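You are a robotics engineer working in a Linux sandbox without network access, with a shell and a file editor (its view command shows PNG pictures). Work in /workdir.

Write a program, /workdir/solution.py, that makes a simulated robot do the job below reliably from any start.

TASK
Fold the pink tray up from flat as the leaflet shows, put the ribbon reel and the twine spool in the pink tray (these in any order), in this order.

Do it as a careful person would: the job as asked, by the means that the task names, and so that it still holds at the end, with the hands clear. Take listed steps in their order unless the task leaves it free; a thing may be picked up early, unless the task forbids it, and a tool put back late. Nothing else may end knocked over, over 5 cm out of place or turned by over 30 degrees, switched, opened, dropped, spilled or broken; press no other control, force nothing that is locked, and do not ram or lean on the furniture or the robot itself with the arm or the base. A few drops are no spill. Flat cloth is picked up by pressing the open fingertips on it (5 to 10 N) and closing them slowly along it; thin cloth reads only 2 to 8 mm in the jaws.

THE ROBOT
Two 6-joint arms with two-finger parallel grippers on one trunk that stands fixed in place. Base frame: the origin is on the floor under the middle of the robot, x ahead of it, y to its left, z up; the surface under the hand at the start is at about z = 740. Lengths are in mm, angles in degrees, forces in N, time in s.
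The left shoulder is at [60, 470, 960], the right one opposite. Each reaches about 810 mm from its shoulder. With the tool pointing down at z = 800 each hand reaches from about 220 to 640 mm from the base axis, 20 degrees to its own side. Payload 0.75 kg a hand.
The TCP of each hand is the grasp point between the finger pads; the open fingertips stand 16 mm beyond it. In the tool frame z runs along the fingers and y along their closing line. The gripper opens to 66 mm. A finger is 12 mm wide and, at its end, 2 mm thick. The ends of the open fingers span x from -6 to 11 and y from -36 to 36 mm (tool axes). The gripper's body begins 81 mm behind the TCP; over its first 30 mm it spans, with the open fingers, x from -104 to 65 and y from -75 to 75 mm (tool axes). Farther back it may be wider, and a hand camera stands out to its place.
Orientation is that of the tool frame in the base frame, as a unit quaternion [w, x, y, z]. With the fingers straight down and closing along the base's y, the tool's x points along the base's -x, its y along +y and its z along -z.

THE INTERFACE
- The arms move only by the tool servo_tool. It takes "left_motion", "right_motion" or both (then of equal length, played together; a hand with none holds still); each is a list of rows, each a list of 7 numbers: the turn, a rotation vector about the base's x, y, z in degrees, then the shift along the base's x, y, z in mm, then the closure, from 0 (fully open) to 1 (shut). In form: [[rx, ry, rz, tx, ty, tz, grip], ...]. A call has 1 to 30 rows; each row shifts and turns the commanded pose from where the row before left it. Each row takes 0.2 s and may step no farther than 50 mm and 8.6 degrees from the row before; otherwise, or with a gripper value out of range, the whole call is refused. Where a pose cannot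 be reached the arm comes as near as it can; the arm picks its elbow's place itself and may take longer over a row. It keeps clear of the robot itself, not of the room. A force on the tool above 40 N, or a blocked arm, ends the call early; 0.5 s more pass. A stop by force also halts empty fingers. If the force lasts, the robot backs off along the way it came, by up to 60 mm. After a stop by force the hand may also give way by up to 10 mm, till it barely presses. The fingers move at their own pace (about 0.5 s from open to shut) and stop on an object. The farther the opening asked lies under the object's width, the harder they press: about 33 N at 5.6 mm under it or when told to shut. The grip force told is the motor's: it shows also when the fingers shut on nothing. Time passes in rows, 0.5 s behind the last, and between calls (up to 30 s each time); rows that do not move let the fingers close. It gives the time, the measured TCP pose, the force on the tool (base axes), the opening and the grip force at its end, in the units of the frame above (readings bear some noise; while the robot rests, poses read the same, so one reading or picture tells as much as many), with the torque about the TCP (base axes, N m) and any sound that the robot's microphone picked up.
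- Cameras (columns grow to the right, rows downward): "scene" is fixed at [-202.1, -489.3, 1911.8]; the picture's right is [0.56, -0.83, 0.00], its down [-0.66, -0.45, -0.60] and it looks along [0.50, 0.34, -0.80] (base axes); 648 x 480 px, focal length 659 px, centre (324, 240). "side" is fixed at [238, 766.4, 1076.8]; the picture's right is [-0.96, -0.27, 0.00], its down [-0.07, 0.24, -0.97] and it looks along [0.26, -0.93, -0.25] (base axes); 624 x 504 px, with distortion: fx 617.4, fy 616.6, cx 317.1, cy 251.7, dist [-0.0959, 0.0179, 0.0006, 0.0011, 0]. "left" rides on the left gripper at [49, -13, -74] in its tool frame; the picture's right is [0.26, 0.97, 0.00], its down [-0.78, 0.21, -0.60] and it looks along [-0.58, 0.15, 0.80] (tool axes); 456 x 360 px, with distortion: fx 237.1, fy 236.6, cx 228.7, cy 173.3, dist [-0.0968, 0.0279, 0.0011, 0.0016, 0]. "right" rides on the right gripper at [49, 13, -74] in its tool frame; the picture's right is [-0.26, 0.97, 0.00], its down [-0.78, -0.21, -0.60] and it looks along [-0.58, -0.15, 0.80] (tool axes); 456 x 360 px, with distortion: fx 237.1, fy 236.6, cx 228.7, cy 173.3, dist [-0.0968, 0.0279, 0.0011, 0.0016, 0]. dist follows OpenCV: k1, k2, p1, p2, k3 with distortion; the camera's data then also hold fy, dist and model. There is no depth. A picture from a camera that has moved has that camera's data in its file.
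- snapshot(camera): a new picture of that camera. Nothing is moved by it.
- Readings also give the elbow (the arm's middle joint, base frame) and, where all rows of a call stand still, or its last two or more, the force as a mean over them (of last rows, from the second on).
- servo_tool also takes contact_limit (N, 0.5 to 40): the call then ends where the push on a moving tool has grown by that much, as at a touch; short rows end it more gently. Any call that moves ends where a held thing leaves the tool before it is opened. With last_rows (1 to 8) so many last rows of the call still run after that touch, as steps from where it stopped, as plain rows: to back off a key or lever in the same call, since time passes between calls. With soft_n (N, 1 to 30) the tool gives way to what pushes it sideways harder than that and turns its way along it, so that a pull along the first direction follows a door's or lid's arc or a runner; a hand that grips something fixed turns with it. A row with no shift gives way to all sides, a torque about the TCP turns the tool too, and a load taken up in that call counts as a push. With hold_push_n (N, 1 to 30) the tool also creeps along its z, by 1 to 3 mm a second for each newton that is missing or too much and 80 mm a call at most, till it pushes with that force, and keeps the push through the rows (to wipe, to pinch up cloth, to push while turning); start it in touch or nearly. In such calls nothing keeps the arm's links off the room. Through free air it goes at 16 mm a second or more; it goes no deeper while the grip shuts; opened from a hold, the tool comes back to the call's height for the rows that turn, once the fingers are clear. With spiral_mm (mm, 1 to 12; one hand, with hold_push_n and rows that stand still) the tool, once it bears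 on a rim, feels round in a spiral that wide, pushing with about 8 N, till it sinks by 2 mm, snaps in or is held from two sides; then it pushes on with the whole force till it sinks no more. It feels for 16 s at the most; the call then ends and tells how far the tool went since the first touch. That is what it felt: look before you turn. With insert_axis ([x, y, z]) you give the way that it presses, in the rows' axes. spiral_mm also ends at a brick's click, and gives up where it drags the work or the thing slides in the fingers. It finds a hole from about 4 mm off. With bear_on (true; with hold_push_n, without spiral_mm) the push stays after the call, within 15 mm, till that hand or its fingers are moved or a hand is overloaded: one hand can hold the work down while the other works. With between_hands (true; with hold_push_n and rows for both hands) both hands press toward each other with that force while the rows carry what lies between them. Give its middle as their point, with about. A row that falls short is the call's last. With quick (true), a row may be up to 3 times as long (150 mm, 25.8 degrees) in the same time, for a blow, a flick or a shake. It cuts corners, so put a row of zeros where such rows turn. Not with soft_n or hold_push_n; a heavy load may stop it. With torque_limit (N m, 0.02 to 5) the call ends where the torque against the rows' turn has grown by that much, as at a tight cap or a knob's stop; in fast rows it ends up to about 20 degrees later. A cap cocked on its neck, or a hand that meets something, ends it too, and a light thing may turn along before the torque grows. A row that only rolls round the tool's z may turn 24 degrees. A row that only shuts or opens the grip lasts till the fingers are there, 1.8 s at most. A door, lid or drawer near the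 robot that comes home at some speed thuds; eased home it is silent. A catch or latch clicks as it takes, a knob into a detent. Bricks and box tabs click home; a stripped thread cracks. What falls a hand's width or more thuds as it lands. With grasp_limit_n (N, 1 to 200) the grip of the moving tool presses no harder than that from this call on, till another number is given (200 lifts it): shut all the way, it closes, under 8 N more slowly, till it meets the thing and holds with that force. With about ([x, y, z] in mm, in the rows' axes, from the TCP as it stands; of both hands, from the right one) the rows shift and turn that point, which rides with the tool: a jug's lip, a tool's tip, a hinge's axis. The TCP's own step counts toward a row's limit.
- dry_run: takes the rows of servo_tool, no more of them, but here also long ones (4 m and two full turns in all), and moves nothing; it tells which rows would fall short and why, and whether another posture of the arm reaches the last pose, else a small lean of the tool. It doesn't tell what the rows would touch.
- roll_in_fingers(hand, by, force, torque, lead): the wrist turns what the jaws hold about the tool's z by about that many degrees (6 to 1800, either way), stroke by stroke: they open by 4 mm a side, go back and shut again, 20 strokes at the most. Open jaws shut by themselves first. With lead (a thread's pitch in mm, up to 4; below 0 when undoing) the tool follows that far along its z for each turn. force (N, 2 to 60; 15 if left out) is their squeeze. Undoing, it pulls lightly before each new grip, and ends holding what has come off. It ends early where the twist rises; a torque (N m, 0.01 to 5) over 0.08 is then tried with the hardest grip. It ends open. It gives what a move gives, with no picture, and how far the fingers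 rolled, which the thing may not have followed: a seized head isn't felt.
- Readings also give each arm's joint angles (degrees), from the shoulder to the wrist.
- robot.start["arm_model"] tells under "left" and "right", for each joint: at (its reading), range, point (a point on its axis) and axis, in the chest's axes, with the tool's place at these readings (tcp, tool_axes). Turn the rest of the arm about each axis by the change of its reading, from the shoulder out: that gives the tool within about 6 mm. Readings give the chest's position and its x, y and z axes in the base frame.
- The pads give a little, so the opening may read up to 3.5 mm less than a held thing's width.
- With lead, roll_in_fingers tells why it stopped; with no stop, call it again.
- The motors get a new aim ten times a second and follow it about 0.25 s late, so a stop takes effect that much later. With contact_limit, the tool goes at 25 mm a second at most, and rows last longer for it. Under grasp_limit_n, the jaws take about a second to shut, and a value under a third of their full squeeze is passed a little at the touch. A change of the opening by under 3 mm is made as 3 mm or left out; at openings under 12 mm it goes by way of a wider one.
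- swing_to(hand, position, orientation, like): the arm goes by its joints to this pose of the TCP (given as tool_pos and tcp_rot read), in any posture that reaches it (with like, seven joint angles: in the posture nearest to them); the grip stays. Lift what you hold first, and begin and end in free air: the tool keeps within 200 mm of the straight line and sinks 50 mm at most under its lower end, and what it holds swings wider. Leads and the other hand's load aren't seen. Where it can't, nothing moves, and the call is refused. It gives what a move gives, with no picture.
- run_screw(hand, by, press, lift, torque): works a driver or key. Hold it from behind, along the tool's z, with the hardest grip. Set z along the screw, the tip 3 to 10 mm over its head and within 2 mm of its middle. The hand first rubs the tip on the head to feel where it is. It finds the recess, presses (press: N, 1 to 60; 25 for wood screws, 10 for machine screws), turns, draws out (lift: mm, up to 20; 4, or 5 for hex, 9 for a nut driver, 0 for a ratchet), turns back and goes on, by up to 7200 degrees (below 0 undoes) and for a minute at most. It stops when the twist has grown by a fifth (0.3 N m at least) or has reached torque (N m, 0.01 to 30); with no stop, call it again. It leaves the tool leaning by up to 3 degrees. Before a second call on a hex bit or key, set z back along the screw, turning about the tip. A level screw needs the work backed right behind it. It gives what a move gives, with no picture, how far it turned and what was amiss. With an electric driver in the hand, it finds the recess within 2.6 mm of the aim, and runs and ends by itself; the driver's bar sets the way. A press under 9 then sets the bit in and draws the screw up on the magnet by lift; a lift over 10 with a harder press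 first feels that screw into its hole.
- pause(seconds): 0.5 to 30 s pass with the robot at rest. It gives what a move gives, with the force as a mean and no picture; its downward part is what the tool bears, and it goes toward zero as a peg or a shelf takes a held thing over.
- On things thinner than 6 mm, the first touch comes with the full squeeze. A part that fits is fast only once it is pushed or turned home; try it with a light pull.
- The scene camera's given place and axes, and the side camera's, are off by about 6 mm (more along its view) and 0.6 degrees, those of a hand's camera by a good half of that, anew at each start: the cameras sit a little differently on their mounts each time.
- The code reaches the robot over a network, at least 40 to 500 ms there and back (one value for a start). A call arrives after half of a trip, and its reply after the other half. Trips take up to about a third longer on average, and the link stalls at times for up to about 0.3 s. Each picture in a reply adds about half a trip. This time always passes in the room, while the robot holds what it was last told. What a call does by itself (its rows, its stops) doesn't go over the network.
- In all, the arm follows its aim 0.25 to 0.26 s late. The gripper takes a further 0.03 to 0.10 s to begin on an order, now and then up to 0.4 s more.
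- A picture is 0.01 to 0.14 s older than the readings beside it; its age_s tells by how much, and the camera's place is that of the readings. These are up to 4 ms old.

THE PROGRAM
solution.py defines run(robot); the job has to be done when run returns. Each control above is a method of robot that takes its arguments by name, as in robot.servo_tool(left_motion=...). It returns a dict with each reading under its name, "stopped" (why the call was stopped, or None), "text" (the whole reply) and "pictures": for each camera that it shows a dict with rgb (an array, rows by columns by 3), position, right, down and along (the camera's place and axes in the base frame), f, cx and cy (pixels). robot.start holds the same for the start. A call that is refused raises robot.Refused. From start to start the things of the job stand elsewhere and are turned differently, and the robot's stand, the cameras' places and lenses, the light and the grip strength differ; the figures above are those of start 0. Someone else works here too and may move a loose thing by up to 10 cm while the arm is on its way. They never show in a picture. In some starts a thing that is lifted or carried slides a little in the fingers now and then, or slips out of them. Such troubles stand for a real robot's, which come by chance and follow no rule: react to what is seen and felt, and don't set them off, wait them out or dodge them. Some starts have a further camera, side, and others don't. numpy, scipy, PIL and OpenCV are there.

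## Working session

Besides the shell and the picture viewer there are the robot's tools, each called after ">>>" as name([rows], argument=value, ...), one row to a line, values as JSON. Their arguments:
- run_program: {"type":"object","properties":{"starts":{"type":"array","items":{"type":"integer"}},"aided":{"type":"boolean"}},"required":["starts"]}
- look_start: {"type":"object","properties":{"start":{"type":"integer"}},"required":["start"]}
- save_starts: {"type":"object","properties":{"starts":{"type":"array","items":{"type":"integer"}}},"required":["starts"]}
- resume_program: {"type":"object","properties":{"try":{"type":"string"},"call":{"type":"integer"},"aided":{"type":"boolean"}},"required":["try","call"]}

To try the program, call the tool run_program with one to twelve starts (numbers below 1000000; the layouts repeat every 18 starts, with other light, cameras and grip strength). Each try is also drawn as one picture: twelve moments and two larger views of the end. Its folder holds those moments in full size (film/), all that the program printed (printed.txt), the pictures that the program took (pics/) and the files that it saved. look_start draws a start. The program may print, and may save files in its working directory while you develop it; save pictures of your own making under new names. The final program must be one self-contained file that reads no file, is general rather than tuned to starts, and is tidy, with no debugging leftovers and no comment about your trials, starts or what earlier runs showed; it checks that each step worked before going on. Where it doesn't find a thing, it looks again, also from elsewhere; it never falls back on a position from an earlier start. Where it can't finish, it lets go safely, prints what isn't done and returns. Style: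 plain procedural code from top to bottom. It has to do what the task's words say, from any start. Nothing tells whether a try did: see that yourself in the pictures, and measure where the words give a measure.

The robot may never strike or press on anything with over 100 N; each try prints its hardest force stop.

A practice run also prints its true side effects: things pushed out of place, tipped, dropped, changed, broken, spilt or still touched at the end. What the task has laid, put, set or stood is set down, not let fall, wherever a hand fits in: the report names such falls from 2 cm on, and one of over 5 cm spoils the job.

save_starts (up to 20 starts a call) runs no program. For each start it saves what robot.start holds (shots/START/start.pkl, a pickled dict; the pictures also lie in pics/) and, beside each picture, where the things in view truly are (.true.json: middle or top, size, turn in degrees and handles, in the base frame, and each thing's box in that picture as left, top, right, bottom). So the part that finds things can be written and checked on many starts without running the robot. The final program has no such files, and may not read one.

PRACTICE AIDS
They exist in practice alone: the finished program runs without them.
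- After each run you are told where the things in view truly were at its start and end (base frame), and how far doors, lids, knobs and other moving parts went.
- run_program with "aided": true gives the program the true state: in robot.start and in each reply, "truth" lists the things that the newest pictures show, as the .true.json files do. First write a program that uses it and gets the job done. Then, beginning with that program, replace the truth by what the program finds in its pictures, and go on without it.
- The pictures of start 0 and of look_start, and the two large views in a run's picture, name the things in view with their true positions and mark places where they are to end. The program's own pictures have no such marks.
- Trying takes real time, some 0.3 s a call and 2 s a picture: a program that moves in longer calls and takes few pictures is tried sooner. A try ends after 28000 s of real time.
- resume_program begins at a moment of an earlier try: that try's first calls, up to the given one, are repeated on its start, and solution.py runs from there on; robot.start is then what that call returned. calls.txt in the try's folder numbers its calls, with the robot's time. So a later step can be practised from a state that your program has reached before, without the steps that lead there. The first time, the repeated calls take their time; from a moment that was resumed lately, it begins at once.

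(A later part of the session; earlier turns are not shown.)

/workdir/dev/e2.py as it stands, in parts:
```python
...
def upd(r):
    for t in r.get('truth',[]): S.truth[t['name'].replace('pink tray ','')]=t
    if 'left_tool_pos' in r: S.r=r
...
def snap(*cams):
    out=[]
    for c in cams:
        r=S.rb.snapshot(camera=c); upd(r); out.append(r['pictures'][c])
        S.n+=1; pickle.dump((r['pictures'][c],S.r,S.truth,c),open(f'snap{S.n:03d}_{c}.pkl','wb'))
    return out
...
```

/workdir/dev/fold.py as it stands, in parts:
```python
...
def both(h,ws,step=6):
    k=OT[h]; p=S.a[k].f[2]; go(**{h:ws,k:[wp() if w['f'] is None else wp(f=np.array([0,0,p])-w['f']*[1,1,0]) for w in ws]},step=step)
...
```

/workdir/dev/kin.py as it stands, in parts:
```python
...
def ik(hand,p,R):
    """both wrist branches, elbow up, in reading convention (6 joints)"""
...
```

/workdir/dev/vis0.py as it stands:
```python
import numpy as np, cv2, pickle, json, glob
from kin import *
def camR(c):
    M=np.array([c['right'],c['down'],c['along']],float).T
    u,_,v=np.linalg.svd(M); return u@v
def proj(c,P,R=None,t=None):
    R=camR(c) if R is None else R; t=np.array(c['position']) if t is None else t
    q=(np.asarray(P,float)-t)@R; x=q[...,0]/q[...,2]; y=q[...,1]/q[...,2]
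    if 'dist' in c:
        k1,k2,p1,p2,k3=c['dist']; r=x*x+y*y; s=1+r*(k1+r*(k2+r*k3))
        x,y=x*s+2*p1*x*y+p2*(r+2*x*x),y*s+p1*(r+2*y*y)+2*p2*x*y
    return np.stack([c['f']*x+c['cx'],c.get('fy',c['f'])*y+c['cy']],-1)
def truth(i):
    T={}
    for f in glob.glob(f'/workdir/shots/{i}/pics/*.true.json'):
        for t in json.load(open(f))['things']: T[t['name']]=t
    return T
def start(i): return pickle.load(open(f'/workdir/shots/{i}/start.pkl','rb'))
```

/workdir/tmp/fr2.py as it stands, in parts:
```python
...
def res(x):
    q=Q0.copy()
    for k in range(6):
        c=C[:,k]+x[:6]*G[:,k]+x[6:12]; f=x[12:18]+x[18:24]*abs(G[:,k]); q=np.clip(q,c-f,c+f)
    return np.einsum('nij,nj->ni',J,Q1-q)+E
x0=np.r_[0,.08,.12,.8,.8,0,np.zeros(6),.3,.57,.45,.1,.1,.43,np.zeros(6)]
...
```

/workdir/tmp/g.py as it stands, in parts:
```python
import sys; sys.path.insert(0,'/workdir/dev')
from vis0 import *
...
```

```bash
mkdir -p /workdir/dev/p && cd /workdir/dev/p && cat > a_base.py <<'E'
"""Fold the pink roll-end tray from its flat blank, then put the ribbon reel and the twine spool in it.

Lengths are in mm, angles in degrees, forces in N. Work on the tray is given in a hand's own tray
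axes (v, u, z): v across the tray away from the robot, u along it toward that hand's side, z up
from the table.
"""
from types import SimpleNamespace

import cv2
import numpy as np
from scipy import ndimage
from scipy.optimize import least_squares
from scipy.spatial.transform import Rotation

HANDS = ('left', 'right')
SIDE = {'left': 1, 'right': -1}
OTHER = {'left': 'right', 'right': 'left'}
FAR, NEAR = 1, -1
TABLE = 740.0
NO_PUSH = (0, 0, 0)

# The arms: joint axes and links from the shoulder out, joint ranges, stiffness (N m / rad), friction (degrees).
SHOULDER = {hand: np.array([60.0, 470.0 * SIDE[hand], 960.0]) for hand in HANDS}
LINKS = np.array([[0, 0, 0], [59.5, 0, 300], [0, 0, 200], [0, 0, 100], [0, 0, 104.7], [0, 0, 95]])
LINK_MASS = np.array([0.8, 0.79, 0.32, 0.41, 0.9])
JOINT_LOW = np.array([-175, -104, 2, -175, -105, -175])
JOINT_HIGH = np.array([175, 70, 178, 175, 126, 175])
STIFFNESS = np.array([85, 210, 210, 30, 65, 10.4])
FRICTION = np.array([0.23, 0.24, 0.35, 0.1, 0.11, 0.39])
FULL_GAP = 66.0
TIP_DEPTH = 18.5

# The blank: hinge lines, panel sizes and outlines.
HALF_CARD = 1.5
WALL_HINGE, WALL_HEIGHT = 66.44, 58.5
EAR_HINGE = 105.0
OUTER_HINGE, TOP_HINGE, INNER_HINGE, FLAP_END = 108.23, 166.27, 173.16, 230.1
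EAR_OUTLINE = [(69.5, EAR_HINGE), (122.9, EAR_HINGE), (120.5, 142.7), (107, 168.1), (71, 168.1)]
INNER_OUTLINE = [(64.1, INNER_HINGE), (61, FLAP_END), (47, FLAP_END), (44, 233), (26, 233), (23, FLAP_END)]
SLOT_OUTLINE = [(21.4, 99.9), (48.9, 99.9), (48.9, 104.5), (21.4, 104.5)]
POSE = ('x', 'y', 'z', 'pitch', 'roll', 'yaw')

# What the program knows: the robot, its last reply, the two arms and the tray's pose and hinge angles.
world = SimpleNamespace(robot=None, reply=None, arms={}, tray={})


class Trouble(Exception):
    """A move was stopped, or a step did not work."""


# ---------------------------------------------------------------- geometry

def sin(degrees):
    return np.sin(np.radians(degrees))


def cos(degrees):
    return np.cos(np.radians(degrees))


def unit(vector):
    return np.asarray(vector, float) / np.linalg.norm(vector)


def turn(vector):
    """Rotation matrix of a rotation vector in degrees."""
    return cv2.Rodrigues(np.radians(np.asarray(vector, float)))[0]


def turn_vector(matrix):
    return Rotation.from_matrix(matrix).as_rotvec(degrees=True)


def transform(rotation, shift):
    matrix = np.eye(4)
    matrix[:3, :3], matrix[:3, 3] = rotation, shift
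    return matrix


def pose_matrix(pose):
    return transform(turn(pose[3:]), pose[:3])


def pose_vector(matrix):
    return np.r_[matrix[:3, 3], turn_vector(matrix[:3, :3])]


def pose_of(tray):
    return np.array([tray[name] for name in POSE])


# ---------------------------------------------------------------- the arms

def forward(hand, joints):
    """The TCP's place and axes, and each joint's place and axis."""
    twist, bend = np.array([0, 0, -SIDE[hand]]), np.array([0, 1, 0])
    place, rotation, pivots, axes = SHOULDER[hand], np.eye(3), [], []
    for axis, link, angle in zip((twist, bend, bend, twist, bend, twist), LINKS, joints):
        pivots.append(place)
        axes.append(rotation @ axis)
        rotation = rotation @ turn(axis * angle)
        place = place + rotation @ link
    return place, rotation, np.array(pivots), np.array(axes)


def inverse(hand, place, rotation):
    """The joint angles that put the TCP there, with the elbow up and the forearm least twisted."""
    upper, fore = np.linalg.norm(LINKS[1]), LINKS[2:4, 2].sum()
    wrist = place - LINKS[4:, 2].sum() * rotation[:, 2] - SHOULDER[hand]
    span = np.linalg.norm(wrist)
    if span > upper + fore - 1:
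        raise Trouble(f'the {hand} hand cannot reach {place.round()}')
    heading, slope = np.degrees([np.arctan2(wrist[1], wrist[0]), np.arccos(wrist[2] / span)])
    at_shoulder = np.degrees(np.arccos((upper ** 2 + span ** 2 - fore ** 2) / (2 * upper * span)))
    at_wrist = np.degrees(np.arccos((fore ** 2 + span ** 2 - upper ** 2) / (2 * fore * span)))
    shoulder = slope - at_shoulder - np.degrees(np.arctan2(LINKS[1, 0], LINKS[1, 2]))
    rest = (turn([0, 0, heading]) @ turn([0, slope + at_wrist, 0])).T @ rotation
    twist, bend, roll = np.degrees([np.arctan2(rest[1, 2], rest[0, 2]), np.arccos(np.clip(rest[2, 2], -1, 1)),
                                    np.arctan2(rest[2, 1], -rest[2, 0])])
    sign = -SIDE[hand]
    return np.array([sign * heading, shoulder, slope + at_wrist - shoulder, sign * twist, bend, sign * roll])


def command_for(hand, joints, motion, push):
    """The pose to ask for, so that the soft, miscalibrated arm ends at these joints and pushes so."""
    place, rotation, pivots, axes = forward(hand, joints)
    centres = np.array([0.3 * pivots[1] + 0.7 * pivots[2], (pivots[2] + pivots[3]) / 2, (pivots[3] + pivots[4]) / 2,
                        0.4 * pivots[4] + 0.6 * pivots[5], place + rotation @ [-20, 0, -105]])
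    weights = np.outer(LINK_MASS, [0, 0, -9.81e-3])
    load = np.array([axes[j] @ np.cross(centres - pivots[j], weights)[max(j - 1, 0):].sum(0) for j in range(6)])
    sag = np.array([0, 0.106, 0.13, 0.45, 0.15, 0]) * load - [0, 0.09, 0, 0, 0, 0]
    drag = (FRICTION + np.array([0, 0.046, 0.016, 0, 0, 0]) * abs(load)) * np.clip(motion / 0.06, -1, 1)
    tip = place + rotation @ tip_offset(hand)
    give = np.degrees(np.cross(axes, tip - pivots) @ push / 1000 / STIFFNESS)
    return forward(hand, joints - world.arms[hand].errors[:6] - sag + drag + give)[:2]


def read_joints(hand):
    return np.delete(world.reply[hand + '_joint angles'], 2)


def tip_offset(hand):
    """The fingertip that the waypoints steer, in tool axes."""
    arm = world.arms[hand]
    return np.array([arm.tip_x, arm.finger * (arm.gap / 2 + 1), TIP_DEPTH])


def own_axes(hand):
    """Origin and axes (v, u, z) of a hand's own tray frame."""
    tray = world.tray
    return np.array([tray['x'], tray['y'], TABLE]), turn([0, 0, tray['yaw']]) * [1, SIDE[hand], 1]


def aim(camera, lean_v=0, lean_u=0):
    """Closing and pointing directions of a hand whose camera stands out that far round from v toward u,
    and which leans toward v and u by these angles."""
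    closing = np.array([-sin(camera), cos(camera), 0])
    return closing, -unit([np.tan(np.radians(lean_v)), np.tan(np.radians(lean_u)), 1])


def tool_axes(hand, directions):
    axes = own_axes(hand)[1]
    closing, pointing = -SIDE[hand] * axes @ directions[0], axes @ directions[1]
    closing = unit(closing - pointing * (closing @ pointing))
    return np.array([np.cross(closing, pointing), closing, pointing]).T


def steer(hand, tip_x=4, toward=None):
    """Let the waypoints steer the tip of the finger that lies toward a direction, or the middle of both."""
    arm = world.arms[hand]
    arm.tip_x = tip_x
    arm.finger = 0 if toward is None else np.sign(arm.rotation[:, 1] @ own_axes(hand)[1] @ toward)


def swing(hand, at, directions):
    """Swing through free air so that the middle of the fingertips ends there."""
    arm = world.arms[hand]
    origin, axes = own_axes(hand)
    steer(hand)
    rotation = tool_axes(hand, directions)
    place = origin + axes @ at - rotation @ tip_offset(hand)
    joints = inverse(hand, place, rotation)
    sent = command_for(hand, joints, joints - arm.joints, np.zeros(3))
    quaternion = np.roll(Rotation.from_matrix(sent[1]).as_quat(), 1)
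    try:
        world.reply = world.robot.swing_to(hand=hand, position=sent[0].tolist(), orientation=quaternion.tolist(),
                                           like=np.insert(joints - arm.errors[:6], 2, 0).tolist())
    except world.robot.Refused as refusal:
        raise Trouble(str(refusal))
    arm.place, arm.rotation, arm.joints, arm.push, arm.sent = place, rotation, joints, np.zeros(3), sent
    if world.reply['stopped']:
        raise Trouble(world.reply['stopped'])


def leg(hand, waypoint):
    """Start and change of a hand's tip, gap and push, and its start axes and turn, up to a waypoint."""
    arm = world.arms[hand]
    origin, axes = own_axes(hand)
    start = np.r_[arm.place + arm.rotation @ tip_offset(hand), arm.gap, arm.push]
    tip = origin + axes @ waypoint['at'] if 'at' in waypoint else start[:3]
    push = axes @ waypoint['push'] if 'push' in waypoint else arm.push
    end = np.r_[tip + axes @ waypoint.get('by', np.zeros(3)), waypoint.get('gap', arm.gap), push]
    rotation = tool_axes(hand, waypoint['aim']) if 'aim' in waypoint else arm.rotation
    return start, end - start, arm.rotation, turn_vector(rotation @ arm.rotation.T)


def row(hand, state, rotation):
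    """The servo row that takes a hand on to this tip, gap, push and rotation."""
    arm = world.arms[hand]
    arm.gap, arm.push, arm.rotation = state[3], state[4:], rotation
    arm.place = state[:3] - rotation @ tip_offset(hand)
    joints = inverse(hand, arm.place, rotation)
    sent = command_for(hand, joints, joints - arm.joints, arm.push)
    step = np.r_[turn_vector(sent[1] @ arm.sent[1].T), sent[0] - arm.sent[0], np.clip(1 - arm.gap / FULL_GAP, 0, 1)]
    arm.joints, arm.sent = joints, sent
    return step.round(4).tolist()


def move_both(ways, step=30, **options):
    """Take one or both hands through equally many waypoints. A waypoint may give the tip's place (at) or
    shift (by), the hand's aim, the gap and the push; what it leaves out stays. Gives the sounds heard."""
    rows = {hand: [] for hand in ways}
    for waypoints in zip(*ways.values()):
        legs = {hand: leg(hand, waypoint) for hand, waypoint in zip(ways, waypoints)}
        count = int(np.ceil(max(max(np.linalg.norm(change[:3]) / step, abs(change[3] * world.arms[hand].finger) / 8,
                                    np.linalg.norm(change[4:]) / 6, np.linalg.norm(spin) / 7, 1) - 1e-6
                                for hand, (_, change, _, spin) in legs.items())))
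        for hand, (start, change, rotation, spin) in legs.items():
            for part in np.arange(1, count + 1) / count:
                rows[hand].append(row(hand, start + change * part, turn(spin * part) @ rotation))
    heard = ''
    for first in range(0, len(next(iter(rows.values()))), 30):
        try:
            world.reply = world.robot.servo_tool(**{hand + '_motion': rows[hand][first:first + 30] for hand in rows}, **options)
        except world.robot.Refused as refusal:
            raise Trouble(str(refusal))
        if world.reply['stopped'] or 'out of reach' in world.reply['text']:
            raise Trouble(world.reply['stopped'] or 'a move fell short')
        heard += str(world.reply.get('heard', ''))
    return heard


def move(hand, waypoints, step=30, **options):
    return move_both({hand: waypoints}, step, **options)


def work(hand, waypoints, step=6):
    """Move one hand while the other, which holds the tray down, braces it against the pushes."""
    down = world.arms[OTHER[hand]].push[2]
    braces = [{'push': (-point['push'][0], point['push'][1], down)} if 'push' in point else {} for point in waypoints]
    return move_both({hand: waypoints, OTHER[hand]: braces}, step)


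def set_gap(hand, gap, **options):
    """Open or close the fingers about their middle."""
    arm = world.arms[hand]
    finger, arm.finger = arm.finger, 0
    if gap != arm.gap or options:
        move(hand, [{'gap': gap}] * 3, **options)
    arm.finger = finger
E
cat > b_vision.py <<'E'


# ---------------------------------------------------------------- seeing the tray

def mirrored(outline):
    return outline + [(-v, u) for v, u in outline[::-1]]


def make_panels():
    """The blank's panels, parents first: name, parent, a point on the hinge, its axis, and the outline."""
    panels = [('base', None, (0, 0, 0), (0, 0, 0), mirrored([(WALL_HINGE, -OUTER_HINGE), (WALL_HINGE, OUTER_HINGE)]))]
    for side in (FAR, NEAR):
        edge = WALL_HINGE + WALL_HEIGHT
        outline = [(WALL_HINGE, -EAR_HINGE), (edge, -EAR_HINGE), (edge, EAR_HINGE), (WALL_HINGE, EAR_HINGE)]
        panels.append((('wall', side), 'base', (side * WALL_HINGE, 0, 0), (0, -side, 0), np.array(outline) * [side, 1]))
    for hand, end in SIDE.items():
        chain = [(('outer', hand), 'base', OUTER_HINGE, mirrored([(67.5, OUTER_HINGE), (67.5, TOP_HINGE)])),
                 (('top', hand), ('outer', hand), TOP_HINGE, mirrored([(64.1, TOP_HINGE), (64.1, INNER_HINGE)])),
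                 (('inner', hand), ('top', hand), INNER_HINGE, mirrored(INNER_OUTLINE))]
        chain += [(('ear', side, hand), ('wall', side), EAR_HINGE, np.array(EAR_OUTLINE) * [side, 1]) for side in (FAR, NEAR)]
        panels += [(name, parent, (0, end * hinge, 0), (end, 0, 0), np.array(outline) * [1, end])
                   for name, parent, hinge, outline in chain]
    return [SimpleNamespace(name=name, parent=parent, hinge=np.array(hinge), axis=np.array(axis), outline=np.array(outline))
            for name, parent, hinge, axis, outline in panels]


def edge_samples(outline, spacing):
    """Points along an outline, each with the direction out of it."""
    following = np.roll(outline, -1, 0)
    sense = np.sign((outline[:, 0] * following[:, 1] - outline[:, 1] * following[:, 0]).sum())
    samples = []
    for start, end in zip(outline, following):
        count, along = int(np.linalg.norm(end - start) / spacing), unit(end - start)
        samples += [[*(start + (end - start) * (k + 0.5) / count), sense * along[1], -sense * along[0]] for k in range(count)]
    return np.array(samples)


PANELS = make_panels()
HINGES = [panel.name for panel in PANELS[1:]]
RIMS = np.array([[number, *sample] for number, panel in enumerate(PANELS) for sample in edge_samples(panel.outline, 6)])
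SLOTS = np.array([[0, *sample * [1, 1, -1, -1]] for v in (1, -1) for u in (1, -1)
                  for sample in edge_samples(np.array(SLOT_OUTLINE) * [v, u], 4.4)])


def place_panels(tray):
    """Each panel's transform from the flat blank's mid-plane to the base frame."""
    frames = {None: pose_matrix(pose_of(tray)) @ transform(np.eye(3), [0, 0, HALF_CARD])}
    for panel in PANELS:
        rotation = turn(panel.axis * tray.get(panel.name, 0))
        frames[panel.name] = frames[panel.parent] @ transform(rotation, panel.hinge - rotation @ panel.hinge)
    return np.array([frames[panel.name] for panel in PANELS])


def camera_pose(hand, joints, errors):
    """A hand camera's transform, from the joint readings and the errors of joints and mount."""
    side = SIDE[hand]
    mount = np.array([[0.2564 * side, -0.7756, -0.5768], [0.9666, 0.2057 * side, 0.153 * side], [0, -0.5968, 0.8024]])
    place, rotation = forward(hand, joints + errors[:6])[:2]
    return transform(rotation, place) @ transform(turn(errors[9:]) @ mount, errors[6:9] + [48.55, -12.93 * side, -73.8])


def take_view(hand):
    """A hand camera's picture, undistorted, with its colours reckoned against the table's."""
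    arm = world.arms[hand]
    shot = world.robot.snapshot(camera=hand)['pictures'][hand]
    lens = np.array([[shot['f'], 0, shot['cx'] - 0.5], [0, shot.get('fy', shot['f']), shot['cy'] - 0.5], [0, 0, 1]])
    rgb = cv2.undistort(np.asarray(shot['rgb'], np.float32), lens, np.array(shot.get('dist', np.zeros(5))))
    if arm.balance is None:
        bright = rgb[rgb[..., 1] > np.percentile(rgb[..., 1], 70)]
        arm.balance = np.median(bright[:, 1:2] / (bright + 1e-3), axis=0)
    rgb = rgb * arm.balance
    soft = cv2.GaussianBlur(rgb, (0, 0), 0.8) + 4
    red, blue = np.log(soft[..., 0] / soft[..., 1]), np.log(soft[..., 2] / soft[..., 1])
    dark = cv2.morphologyEx((rgb.max(2) < 85).astype(np.uint8), cv2.MORPH_OPEN, np.ones((7, 7), np.uint8))
    dark = cv2.dilate(dark, np.ones((5, 5), np.uint8))
    pink = (red > 0.17) & (red < 1) & (blue > -0.1)
    joints = read_joints(hand)
    return SimpleNamespace(hand=hand, joints=joints, camera=camera_pose(hand, joints, arm.errors), lens=lens, rgb=rgb,
                           red=red, blue=blue, dark=dark, votes=(np.where(pink, 1, -1) * (1 - dark)).astype(np.float32))


def pixels(view, points):
    """Pixels of points in the camera's axes."""
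    return points[..., :2] / np.maximum(points[..., 2:], 1) * view.lens[[0, 1], [0, 1]] + view.lens[:2, 2]


def facing_panels(view, tray):
    """Each panel's transform from the face that the camera sees to the camera's axes."""
    frames = np.linalg.inv(view.camera) @ place_panels(tray)
    normals = frames[:, :3, 2]
    frames[:, :3, 3] -= HALF_CARD * normals * np.sign((normals * frames[:, :3, 3]).sum(1))[:, None]
    return frames[:, :3][:, :, [0, 1, 3]]


def silhouette(view, tray, first=0):
    """The pixels that the tray's panels cover, from the one with that number on."""
    mask = np.zeros(view.votes.shape, np.uint8)
    for panel, frame in list(zip(PANELS, facing_panels(view, tray)))[first:]:
        corners = panel.outline @ frame[:, :2].T + frame[:, 2]
        ahead = []
        for start, end in zip(corners, np.roll(corners, -1, 0)):
            if start[2] > 20:
                ahead.append(start)
            if (start[2] > 20) != (end[2] > 20):
                ahead.append(start + (end - start) * (20 - start[2]) / (end[2] - start[2]))
        if ahead:
            cv2.fillPoly(mask, [(pixels(view, np.array(ahead)) * 8).round().astype(np.int32)], 1, shift=3)
    return mask


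def cover(view, tray):
    """Pink pixels less other pixels under the tray's silhouette."""
    return float((silhouette(view, tray) * view.votes).sum())


def sample_points(view, tray, samples):
    """Points on panels (panel number, v, u) in the camera's axes."""
    frames = facing_panels(view, tray)[samples[:, 0].astype(int)]
    return np.einsum('nij,nj->ni', frames[:, :, :2], samples[:, 1:3]) + frames[:, :, 2]


def read(image, spots, order=0, outside=0):
    return ndimage.map_coordinates(image, [spots[..., 1], spots[..., 0]], order=order, cval=outside)


def find_edges(view, tray, reach):
    """Search so many pixels to either side of the tray's outline for where the pink ends.
    Gives the samples found, their pixels and normals, and how many were looked for."""
    samples = np.vstack([RIMS, SLOTS])
    points = sample_points(view, tray, samples)
    spots = pixels(view, points)
    along = pixels(view, sample_points(view, tray, samples[:, :3] + samples[:, [0, 4, 3]] * [0, 1, -1])) - spots
    along /= np.linalg.norm(along, axis=1)[:, None] + 1e-9
    normals = along[:, ::-1] * [1, -1]
    outward = pixels(view, sample_points(view, tray, samples[:, :3] + samples[:, [0, 3, 4]] * [0, 1, 1])) - spots
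    normals *= np.sign((outward * normals).sum(1))[:, None]
    beside = spots + 3 * normals
    hidden = np.where(np.arange(len(samples)) < len(RIMS), read(silhouette(view, tray), beside, outside=1),
                      read(silhouette(view, tray, 1), beside, outside=1))
    keep = (points[:, 2] > 25) & (hidden == 0) & (read(view.dark, spots, outside=1) == 0)
    samples, spots, along, normals = samples[keep], spots[keep], along[keep], normals[keep]

    offsets = np.arange(-reach - 2, reach + 2.1, 0.5)
    lines = spots[:, None] + normals[:, None] * offsets[:, None]
    pinkness = view.rgb[..., 0] - view.rgb[..., 1]
    profiles = sum(read(pinkness, lines + k * along[:, None], 1) for k in (-1, 0, 1)) / 3
    drops = -2 * ndimage.gaussian_filter1d(profiles, 1.5, axis=1, order=1)
    drops[ndimage.maximum_filter1d(read(view.dark, lines, outside=1), 7, axis=1) > 0] = 0
    drops[:, :3] = drops[:, -3:] = 0
    best = np.argmax(drops * (1 - 0.3 * abs(offsets) / (reach + 2)), axis=1).clip(1, len(offsets) - 2)
    before, peak, after = (drops[np.arange(len(best)), best + k] for k in (-1, 0, 1))
    shift = offsets[best] + 0.5 * np.clip(0.5 * (before - after) / np.minimum(before - 2 * peak + after, -1e-6), -1, 1)
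    good = (peak > 4) & (before > 0) & (after > 0)
    return samples[good], (spots + normals * shift[:, None])[good], normals[good], len(samples)


def fit_tray(view, tray, spreads, reaches):
    """Fit the tray's outline to a view, changing the values that spreads names by about so much.
    Gives the tray, the covariance of those values and the share of the outline that matches."""
    names, spread = list(spreads), np.array(list(spreads.values()), float)
    start = values = np.array([tray[name] for name in names], float)
    for reach in reaches:
        samples, spots, normals, sought = find_edges(view, {**tray, **dict(zip(names, values))}, reach)

        def misfit(trial):
            drawn = pixels(view, sample_points(view, {**tray, **dict(zip(names, trial))}, samples))
            return np.r_[((drawn - spots) * normals).sum(1), (trial - start) / spread * max(reach / 2, 2)]

        result = least_squares(misfit, values, loss='cauchy', f_scale=max(reach / 5, 0.7), max_nfev=15)
        values = result.x
    match = (abs(result.fun[:len(samples)]) < 1.5).sum() / max(sought, 40)
    covariance = np.linalg.inv(result.jac.T @ result.jac / 4 + np.diag(0.1 / spread ** 2))
    return {**tray, **dict(zip(names, values))}, covariance, match


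def search_tray(view, tray):
    """The tray, folded as given, slid and turned on the table to where it covers most pink."""
    cell, size = 5.0, 300
    corner = np.array([400, 0]) - cell * size / 2
    ground = np.linalg.inv(view.camera)[:3] @ np.array([[cell, 0, corner[0]], [0, cell, corner[1]], [0, 0, TABLE], [0, 0, 1]])
    grid = np.dstack([*np.meshgrid(np.arange(size), np.arange(size)), np.ones((size, size))]) @ ground.T
    votes = read(view.votes, pixels(view, grid)) * (grid[..., 2] > 20)
    best = (-np.inf, tray)
    for yaw in range(-60, 61, 4):
        stamp = np.zeros((111, 111), np.uint8)
        for panel, frame in zip(PANELS, place_panels({**tray, **dict(zip(POSE, (0, 0, 0, 0, 0, yaw)))})):
            corners = panel.outline @ frame[:2, :2].T + frame[:2, 3]
            cv2.fillPoly(stamp, [(corners / cell + 55).round().astype(np.int32)], 1)
        _, score, _, spot = cv2.minMaxLoc(cv2.filter2D(votes, -1, stamp.astype(np.float32), borderType=cv2.BORDER_CONSTANT))
        if score > best[0]:
            best = (score, {**tray, **dict(zip(POSE, (*(corner + cell * np.array(spot)), TABLE, 0, 0, yaw)))})
    return best[1]
E
cat > c_calib.py <<'E'


# ---------------------------------------------------------------- calibrating the arms on the flat blank

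# Looks for calibrating: the fingertips' place (v, u, z) and the hand's aim.
FIRST_LOOKS = [((-20, 120, 260), (180, 10, 0)), ((0, 190, 200), (90, 0, 10)), ((-50, 130, 140), (130, -15, 0)),
               ((0, 130, 130), (180, 0, 20))]
CLOSE_LOOKS = [((0, 170, 130), (90, 0, 15)), ((60, 130, 80), (90, 15, 0)), ((-60, 130, 80), (90, -15, 0)),
               ((-20, 190, 55), (90, 0, 25)), ((-60, 140, 60), (150, -8, 5)), ((-40, 180, 60), (180, 0, 20)),
               ((-40, 120, 90), (180, -10, -15)), ((0, 110, 100), (225, 0, 5)), ((0, 90, 110), (270, 0, 15))]
LOOSE = dict(zip(POSE, (20, 20, 20, 6, 6, 6)))


def sight_blank(view):
    """Where the flat blank seems to lie in a view, with the covariance of that; None if it isn't made out."""
    fits = [fit_tray(view, world.tray, LOOSE, (20, 12, 6, 4, 3))]
    if fits[0][2] < 0.7:
        fits.append(fit_tray(view, search_tray(view, world.tray), LOOSE, (30, 20, 12, 6, 4, 3)))
    tray, covariance, match = max(fits, key=lambda fit: fit[2])
    if match < 0.6:
        return None
    weight = np.linalg.inv(np.linalg.cholesky(covariance + np.diag([1, 1, 1, 0.3, 0.3, 0.3]) ** 2))
    return SimpleNamespace(hand=view.hand, joints=view.joints, camera=view.camera, pose=pose_of(tray), weight=weight)


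def adjust(series):
    """Find the arms' errors and the blank's places that explain all sightings best.
    The blank lay still during each series. Gives the worst misfit in the last one."""
    spread = np.tile([4] * 6 + [4] * 3 + [0.4] * 3, 2)

    def misfit(values):
        errors = dict(zip(HANDS, values[:24].reshape(2, 12)))
        parts = [values[:24] / spread]
        for sightings, (x, y, yaw) in zip(series, values[24:].reshape(-1, 3)):
            for seen in sightings:
                camera = camera_pose(seen.hand, seen.joints, errors[seen.hand])
                pose = pose_vector(seen.camera @ np.linalg.inv(camera) @ pose_matrix([x, y, TABLE, 0, 0, yaw]))
                parts.append(seen.weight @ (pose - seen.pose))
        return np.concatenate(parts)

    start = np.concatenate([world.arms[hand].errors for hand in HANDS] + [sightings[-1].pose[[0, 1, 5]] for sightings in series])
    result = least_squares(misfit, start, loss='soft_l1', f_scale=2, max_nfev=20)
    for hand, errors in zip(HANDS, result.x[:24].reshape(2, 12)):
        world.arms[hand].errors = errors
    world.tray.update(zip(('x', 'y', 'yaw'), result.x[-3:]))
    return abs(result.fun[-6 * len(series[-1]):]).max()


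def above(hand, x, y, z):
    """A point over the table, given in the base frame's x and y, in a hand's own tray axes."""
    origin, axes = own_axes(hand)
    return axes.T @ (np.array([x, y, TABLE + z]) - origin)


def square_aim(hand, camera, lean_v=0, lean_u=0):
    """Like aim, but reckoned from the robot's axes, however the tray lies."""
    back = turn([0, 0, -SIDE[hand] * world.tray['yaw']])
    return tuple(back @ direction for direction in aim(camera, lean_v, lean_u))


def park(hand):
    swing(hand, above(hand, 390, SIDE[hand] * 340, 240), square_aim(hand, 180, 5, 0))


def calibrate(looks, series):
    """Look at the flat blank with each hand from several sides, adding a series of sightings."""
    for _ in range(3):
        sightings = []
        for hand in HANDS:
            side = SIDE[hand]
            middle = max(side * world.tray['y'], -30)
            for (v, u, z), angles in looks:
                swing(hand, above(hand, 385 + v, side * (middle + u), z), square_aim(hand, *angles))
                seen = sight_blank(take_view(hand))
                if seen:
                    sightings.append(seen)
                    worst = adjust(series + [sightings])
            park(hand)
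        if all(sum(seen.hand == hand for seen in sightings) >= len(looks) / 2 for hand in HANDS) and worst < 10:
            series.append(sightings)
            return
    raise Trouble('the flat blank was not made out')


def drag_tray(x, y):
    """Slide the blank to that place and square to the robot, with both hands pressing on its end flaps."""
    for hand in HANDS:
        set_gap(hand, 0)
        swing(hand, (0, 150, 110), aim(100, -10, 25))
    move_both({hand: [{'at': (0, 150, 15)}] for hand in HANDS})
    move_both({hand: [{'at': (0, 150, 3)}, {'push': (0, 0, -6)}] for hand in HANDS}, step=5)
    start, goal = pose_of(world.tray), np.array([x, y, TABLE, 0, 0, 0])
    ways = {hand: [] for hand in HANDS}
    for part in np.linspace(0, 1, 7)[1:]:
        pose = start + (goal - start) * part
        for hand in HANDS:
            spot = pose_matrix(pose) @ [0, SIDE[hand] * 150, 0, 1]
            back = turn([0, 0, SIDE[hand] * (pose[5] - start[5])])
            ways[hand].append({'at': above(hand, *spot[:2], 3), 'aim': [back @ way for way in aim(100, -10, 25)]})
    move_both(ways, step=10)
    world.tray.update(zip(POSE, goal))
    move_both({hand: [{'push': NO_PUSH}, {'by': (0, 0, 110)}, {'at': (0, 230, 170), 'gap': FULL_GAP}] for hand in HANDS})


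def begin(robot):
    world.robot, world.reply = robot, robot.start
    world.tray = {**dict(zip(POSE, (400, 0, TABLE, 0, 0, 0))), **dict.fromkeys(HINGES, 0)}
    for hand in HANDS:
        joints = read_joints(hand)
        place, rotation = forward(hand, joints)[:2]
        world.arms[hand] = SimpleNamespace(errors=np.zeros(12), joints=joints, place=place, rotation=rotation, push=np.zeros(3),
                                           sent=(place, rotation), gap=FULL_GAP, tip_x=4, finger=0, balance=None)
E
cd /workdir; cat > dev/mk.sh <<'E'
#!/bin/bash
cat /workdir/dev/p/[a-z]_*.py > /workdir/dev/main.py
E
chmod +x dev/mk.sh; dev/mk.sh
cat > dev/harness.py <<'E'
"""Dev wrapper: logs replies and program state so that any call can be resumed or studied."""
import sys, pickle, glob, re, copy, time, numpy as np
sys.path.insert(0,'/workdir/dev')
import main as M
np.set_printoptions(precision=1,suppress=True,linewidth=220)
T={}; D={'n':0,'t0':time.time()}
class Wrap:
    def __init__(s,rb): s.rb=rb; s.start=rb.start; s.Refused=rb.Refused; note(rb.start)
    def __getattr__(s,name):
        def call(**kw):
            keep('pre') if name=='snapshot' else None
            r=getattr(s.rb,name)(**kw); note(r)
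            if name=='snapshot':
                D['n']+=1; c=kw['camera']
                pickle.dump(dict(pic=r['pictures'][c],cam=c,reply={k:v for k,v in M.world.reply.items() if k not in('truth','pictures')},truth=dict(T),arms=M.world.arms,tray=M.world.tray),open(f"v{D['n']:03d}.pkl",'wb'))
            else:
                with open('replies.pkl','ab') as f: pickle.dump((name,{k:v for k,v in r.items() if k not in('truth','pictures')},dict(T),M.world.arms,M.world.tray),f)
                if r.get('heard'): print('  heard',r['heard'])
                if r.get('stopped'): print('  STOP',r['stopped'][:110])
            return r
        return call
def note(r):
    for t in r.get('truth',[]): T[t['name'].replace('pink tray ','')]=t
def keep(tag):
    w=M.world
    with open('states.pkl','ab') as f: pickle.dump((tag,w.reply['clock'],{k:v for k,v in vars(w).items() if k not in('robot','reply')},dict(T)),f)
def mark(tag): keep(tag); print(f"MARK {tag} t{M.world.reply['clock']:.1f} real{time.time()-D['t0']:.0f}")
def resume(rb,run):
    M.begin(rb); f=open(glob.glob(f'/workdir/runs/{run}*/states.pkl')[0],'rb')
    while True:
        try: e=pickle.load(f)
        except EOFError: break
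        if e[1]<=rb.start['clock']+.05: best=e
    print('resumed',best[0],best[1],rb.start['clock']); vars(M.world).update(best[2]); T.update(best[3]); note(rb.start)
def true_tray(T=T):
    if 'pink tray' not in T: return {}
    t=T['pink tray']; flip=t['yaw']<0; o={'x':t['centre'][0],'y':t['centre'][1],'yaw':t['yaw']+(90 if flip else -90)}
    sd={'right':'left','left':'right'} if not flip else {'right':'right','left':'left'}; fb={'front':1,'back':-1} if not flip else {'front':-1,'back':1}
    for n,t in T.items():
        if 'now' not in t: continue
        k=n.split()
        if k[1]=='wall' and k[0] in fb: o['wall',fb[k[0]]]=t['now']
        elif k[-1]=='ear': o['ear',fb[k[1]],sd[k[0]]]=t['now']
        else: o[{'outer':'outer','wall':'top','inner':'inner'}[k[1]],sd[k[0]]]=t['now']
    return o
def short(n): return n if isinstance(n,str) else ''.join({1:'f',-1:'n'}.get(p) or (p[0].upper() if p in M.HANDS else p[0]) for p in n)
def show(tray,names=None): return ' '.join(f'{short(n)}={tray[n]:.0f}' for n in (names or tray) if n in tray and (names or abs(tray[n])>=.6))
def st(tag='',hand=None):
    w=M.world; s=f"{tag} t{w.reply['clock']:.0f} "+show(true_tray())
    if hand:
        a=w.arms[hand]; p,R=M.forward(hand,M.read_joints(hand)+a.errors[:6])[:2]; o,A=M.own_axes(hand); k=M.tip_offset(hand)
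        s+=f" |{hand[0]} {(A.T@(p+R@k-o)).round()} e{(A.T@(p+R@k-a.place-a.rotation@k)).round()} F{(A.T@w.reply[hand+'_contact_force']).round()} g{w.reply[hand+'_finger_gap']:.0f}"
    print(re.sub(r'\.([ \]])',r'\1',re.sub(r'\[ +','[',re.sub(r' +',' ',s))))
E
cat > tmp/t1.py <<'E'
import sys,time; sys.path.insert(0,'/workdir/dev')
from harness import *
import vis0,kin,cv2
class RB:
    def __init__(s,i): s.start=vis0.start(i)
    def snapshot(s,camera): return s.start
for i in range(18):
    M.begin(RB(i)); t=vis0.truth(i)['pink tray']; o=f"{i} true {t['centre'][:2]} {t['yaw']%180-90}"
    for h in M.HANDS:
        t0=time.time(); v=M.take_view(h); c=M.search_tray(v,M.world.tray); f,cov,m=M.fit_tray(v,c,M.LOOSE,(30,20,12,6,4,3))
        o+=f" | {M.pose_of(c)[[0,1,5]]} {M.pose_of(f).round()} m{m:.2f} {time.time()-t0:.1f}s"
    print(re.sub(' +',' ',o))
M.world.tray['yaw']=0
for h in M.HANDS: print(M.tool_axes(h,M.aim(180)),M.tool_axes(h,M.aim(90))[:,0],M.inverse(h,np.array([400,0,900.]),M.tool_axes(h,M.aim(90,10,20))),kin.ik(h,np.array([400,0,900.]),M.tool_axes(h,M.aim(90,10,20)))[0])
E
python3 tmp/t1.py
```

```text
0 true [458.0, -121.0] -17.0 | [ 435. -130. -16.] [ 440. -125. 731. -2. 4. -17.] m1.00 0.4s | [ 455. -125. -16.] [ 455. -129. 728. -1. -2. -14.] m1.00 0.4s
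1 true [480.0, -112.0] -7.0 | [ 495. -120. -8.] [ 492. -120. 748. -0. -3. -6.] m0.98 0.4s | [ 455. -100. 0.] [ 456. -102. 740. -0. -0. -1.] m0.96 0.4s
2 true [357.0, 17.0] -24.0 | [340. -5. -24.] [342. 1. 745. -3. 2. -24.] m0.97 0.4s | [355. 20. -28.] [357. 19. 742. 0. 3. -27.] m0.91 0.4s
3 true [402.0, -27.0] 21.0 | [395. -40. 24.] [393. -35. 739. -1. 3. 22.] m0.98 0.4s | [ 495. -100. 60.] [ 461. -114. 802. 4. 9. 65.] m0.19 0.5s
4 true [318.0, -91.0] 22.0 | [ 310. -100. 24.] [307. -98. 744. -0. 1. 22.] m0.91 0.4s | [ 300. -110. 28.] [ 302. -113. 735. -2. 1. 28.] m1.00 0.4s
5 true [410.0, -66.0] -35.0 | [400. -85. -36.] [397. -80. 749. -3. 0. -36.] m0.99 0.4s | [395. -65. -32.] [400. -68. 741. -0. 1. -34.] m0.98 0.4s
6 true [375.0, -11.0] -25.0 | [370. -10. -28.] [374. -10. 737. 1. -1. -26.] m0.98 0.4s | [385. 0. -28.] [390. -2. 739. 2. 0. -30.] m0.99 0.4s
7 true [421.0, -36.0] -23.0 | [435. -20. -20.] [432. -16. 735. 2. -0. -21.] m0.99 0.4s | [400. -15. -20.] [405. -19. 740. 2. 1. -20.] m1.00 0.4s
8 true [429.0, -105.0] 30.0 | [ 415. -125. 28.] [ 420. -119. 737. -2. 1. 28.] m0.97 0.4s | [ 425. -115. 32.] [ 425. -117. 736. -2. -0. 32.] m0.96 0.4s
9 true [352.0, 71.0] -7.0 | [325. 75. -4.] [328. 79. 740. -0. 4. -5.] m0.99 0.4s | [375. 60. -4.] [383. 58. 721. -4. -6. -7.] m0.99 0.4s
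10 true [371.0, -73.0] -5.0 | [365. -85. -4.] [366. -79. 737. -1. 1. -5.] m0.97 0.4s | [365. -70. -8.] [364. -70. 745. 1. 1. -5.] m0.97 0.4s
11 true [477.0, -116.0] -13.0 | [ 475. -115. -8.] [ 472. -109. 738. -0. 2. -11.] m1.00 0.4s | [ 495. -115. -16.] [ 489. -117. 746. -0. -1. -15.] m0.99 0.3s
12 true [377.0, -37.0] 2.0 | [385. -20. -4.] [386. -20. 730. 3. -3. -3.] m0.99 0.3s | [355. -50. 4.] [358. -55. 731. -2. 2. 4.] m0.96 0.3s
13 true [335.0, 66.0] -6.0 | [310. 50. -8.] [316. 52. 743. -1. -0. -6.] m1.00 0.3s | [340. 85. -8.] [337. 82. 749. 3. -0. -6.] m0.99 0.3s
14 true [319.0, -85.0] 16.0 | [310. -80. 16.] [316. -79. 737. 1. 1. 18.] m0.99 0.3s | [340. -80. 20.] [342. -84. 733. -1. -4. 18.] m0.98 0.3s
15 true [458.0, 30.0] -6.0 | [450. 5. -8.] [445. 11. 743. -3. 0. -11.] m0.98 0.3s | [460. 30. -4.] [456. 28. 738. -1. -1. -4.] m1.00 0.3s
16 true [433.0, -200.0] 26.0 | [ 440. -225. 24.] [ 434. -222. 757. -2. -2. 24.] m0.97 0.3s | [ 435. -200. 24.] [ 438. -202. 739. 1. 0. 23.] m0.99 0.3s
17 true [384.0, -17.0] 19.0 | [395. -5. 20.] [392. -5. 739. 2. -2. 20.] m0.99 0.3s | [385. -20. 20.] [389. -20. 733. -1. -1. 19.] m1.00 0.3s
[[-1.  0.  0.]
 [ 0.  1.  0.]
 [ 0.  0. -1.]] [0. 1. 0.] [ 47.2  44.4  54.7  21.3  73.6 -49.2] [ 47.2  44.4  54.7  21.3  73.6 -49.2]
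[[-1. -0.  0.]
 [-0.  1.  0.]
 [-0.  0. -1.]] [ 0. -1.  0.] [ 47.2  44.4  54.7  21.3  73.6 -49.2] [ 47.2  44.4  54.7  21.3  73.6 -49.2]
```

```bash
cd /workdir; cat > solution.py <<'E'
import sys; sys.path.insert(0,'/workdir/dev')
from harness import *
def run(robot):
    M.begin(Wrap(robot)); w=M.world; series=[]
    for h in M.HANDS: M.park(h); M.take_view(h)
    M.calibrate(M.FIRST_LOOKS,series); print(len(series[-1]),M.pose_of(w.tray),show(true_tray()),'\n',*[w.arms[h].errors for h in M.HANDS]); mark('cal1')
    M.drag_tray(np.clip(w.tray['x']-10,335,385),0); st('dragged'); mark('drag')
    M.calibrate(M.CLOSE_LOOKS,series); print(len(series[-1]),M.adjust(series),M.pose_of(w.tray),show(true_tray()),'\n',*[w.arms[h].errors for h in M.HANDS]); mark('cal2')
    pickle.dump(series,open('series.pkl','wb'))
E
```

```text
(no output)
```

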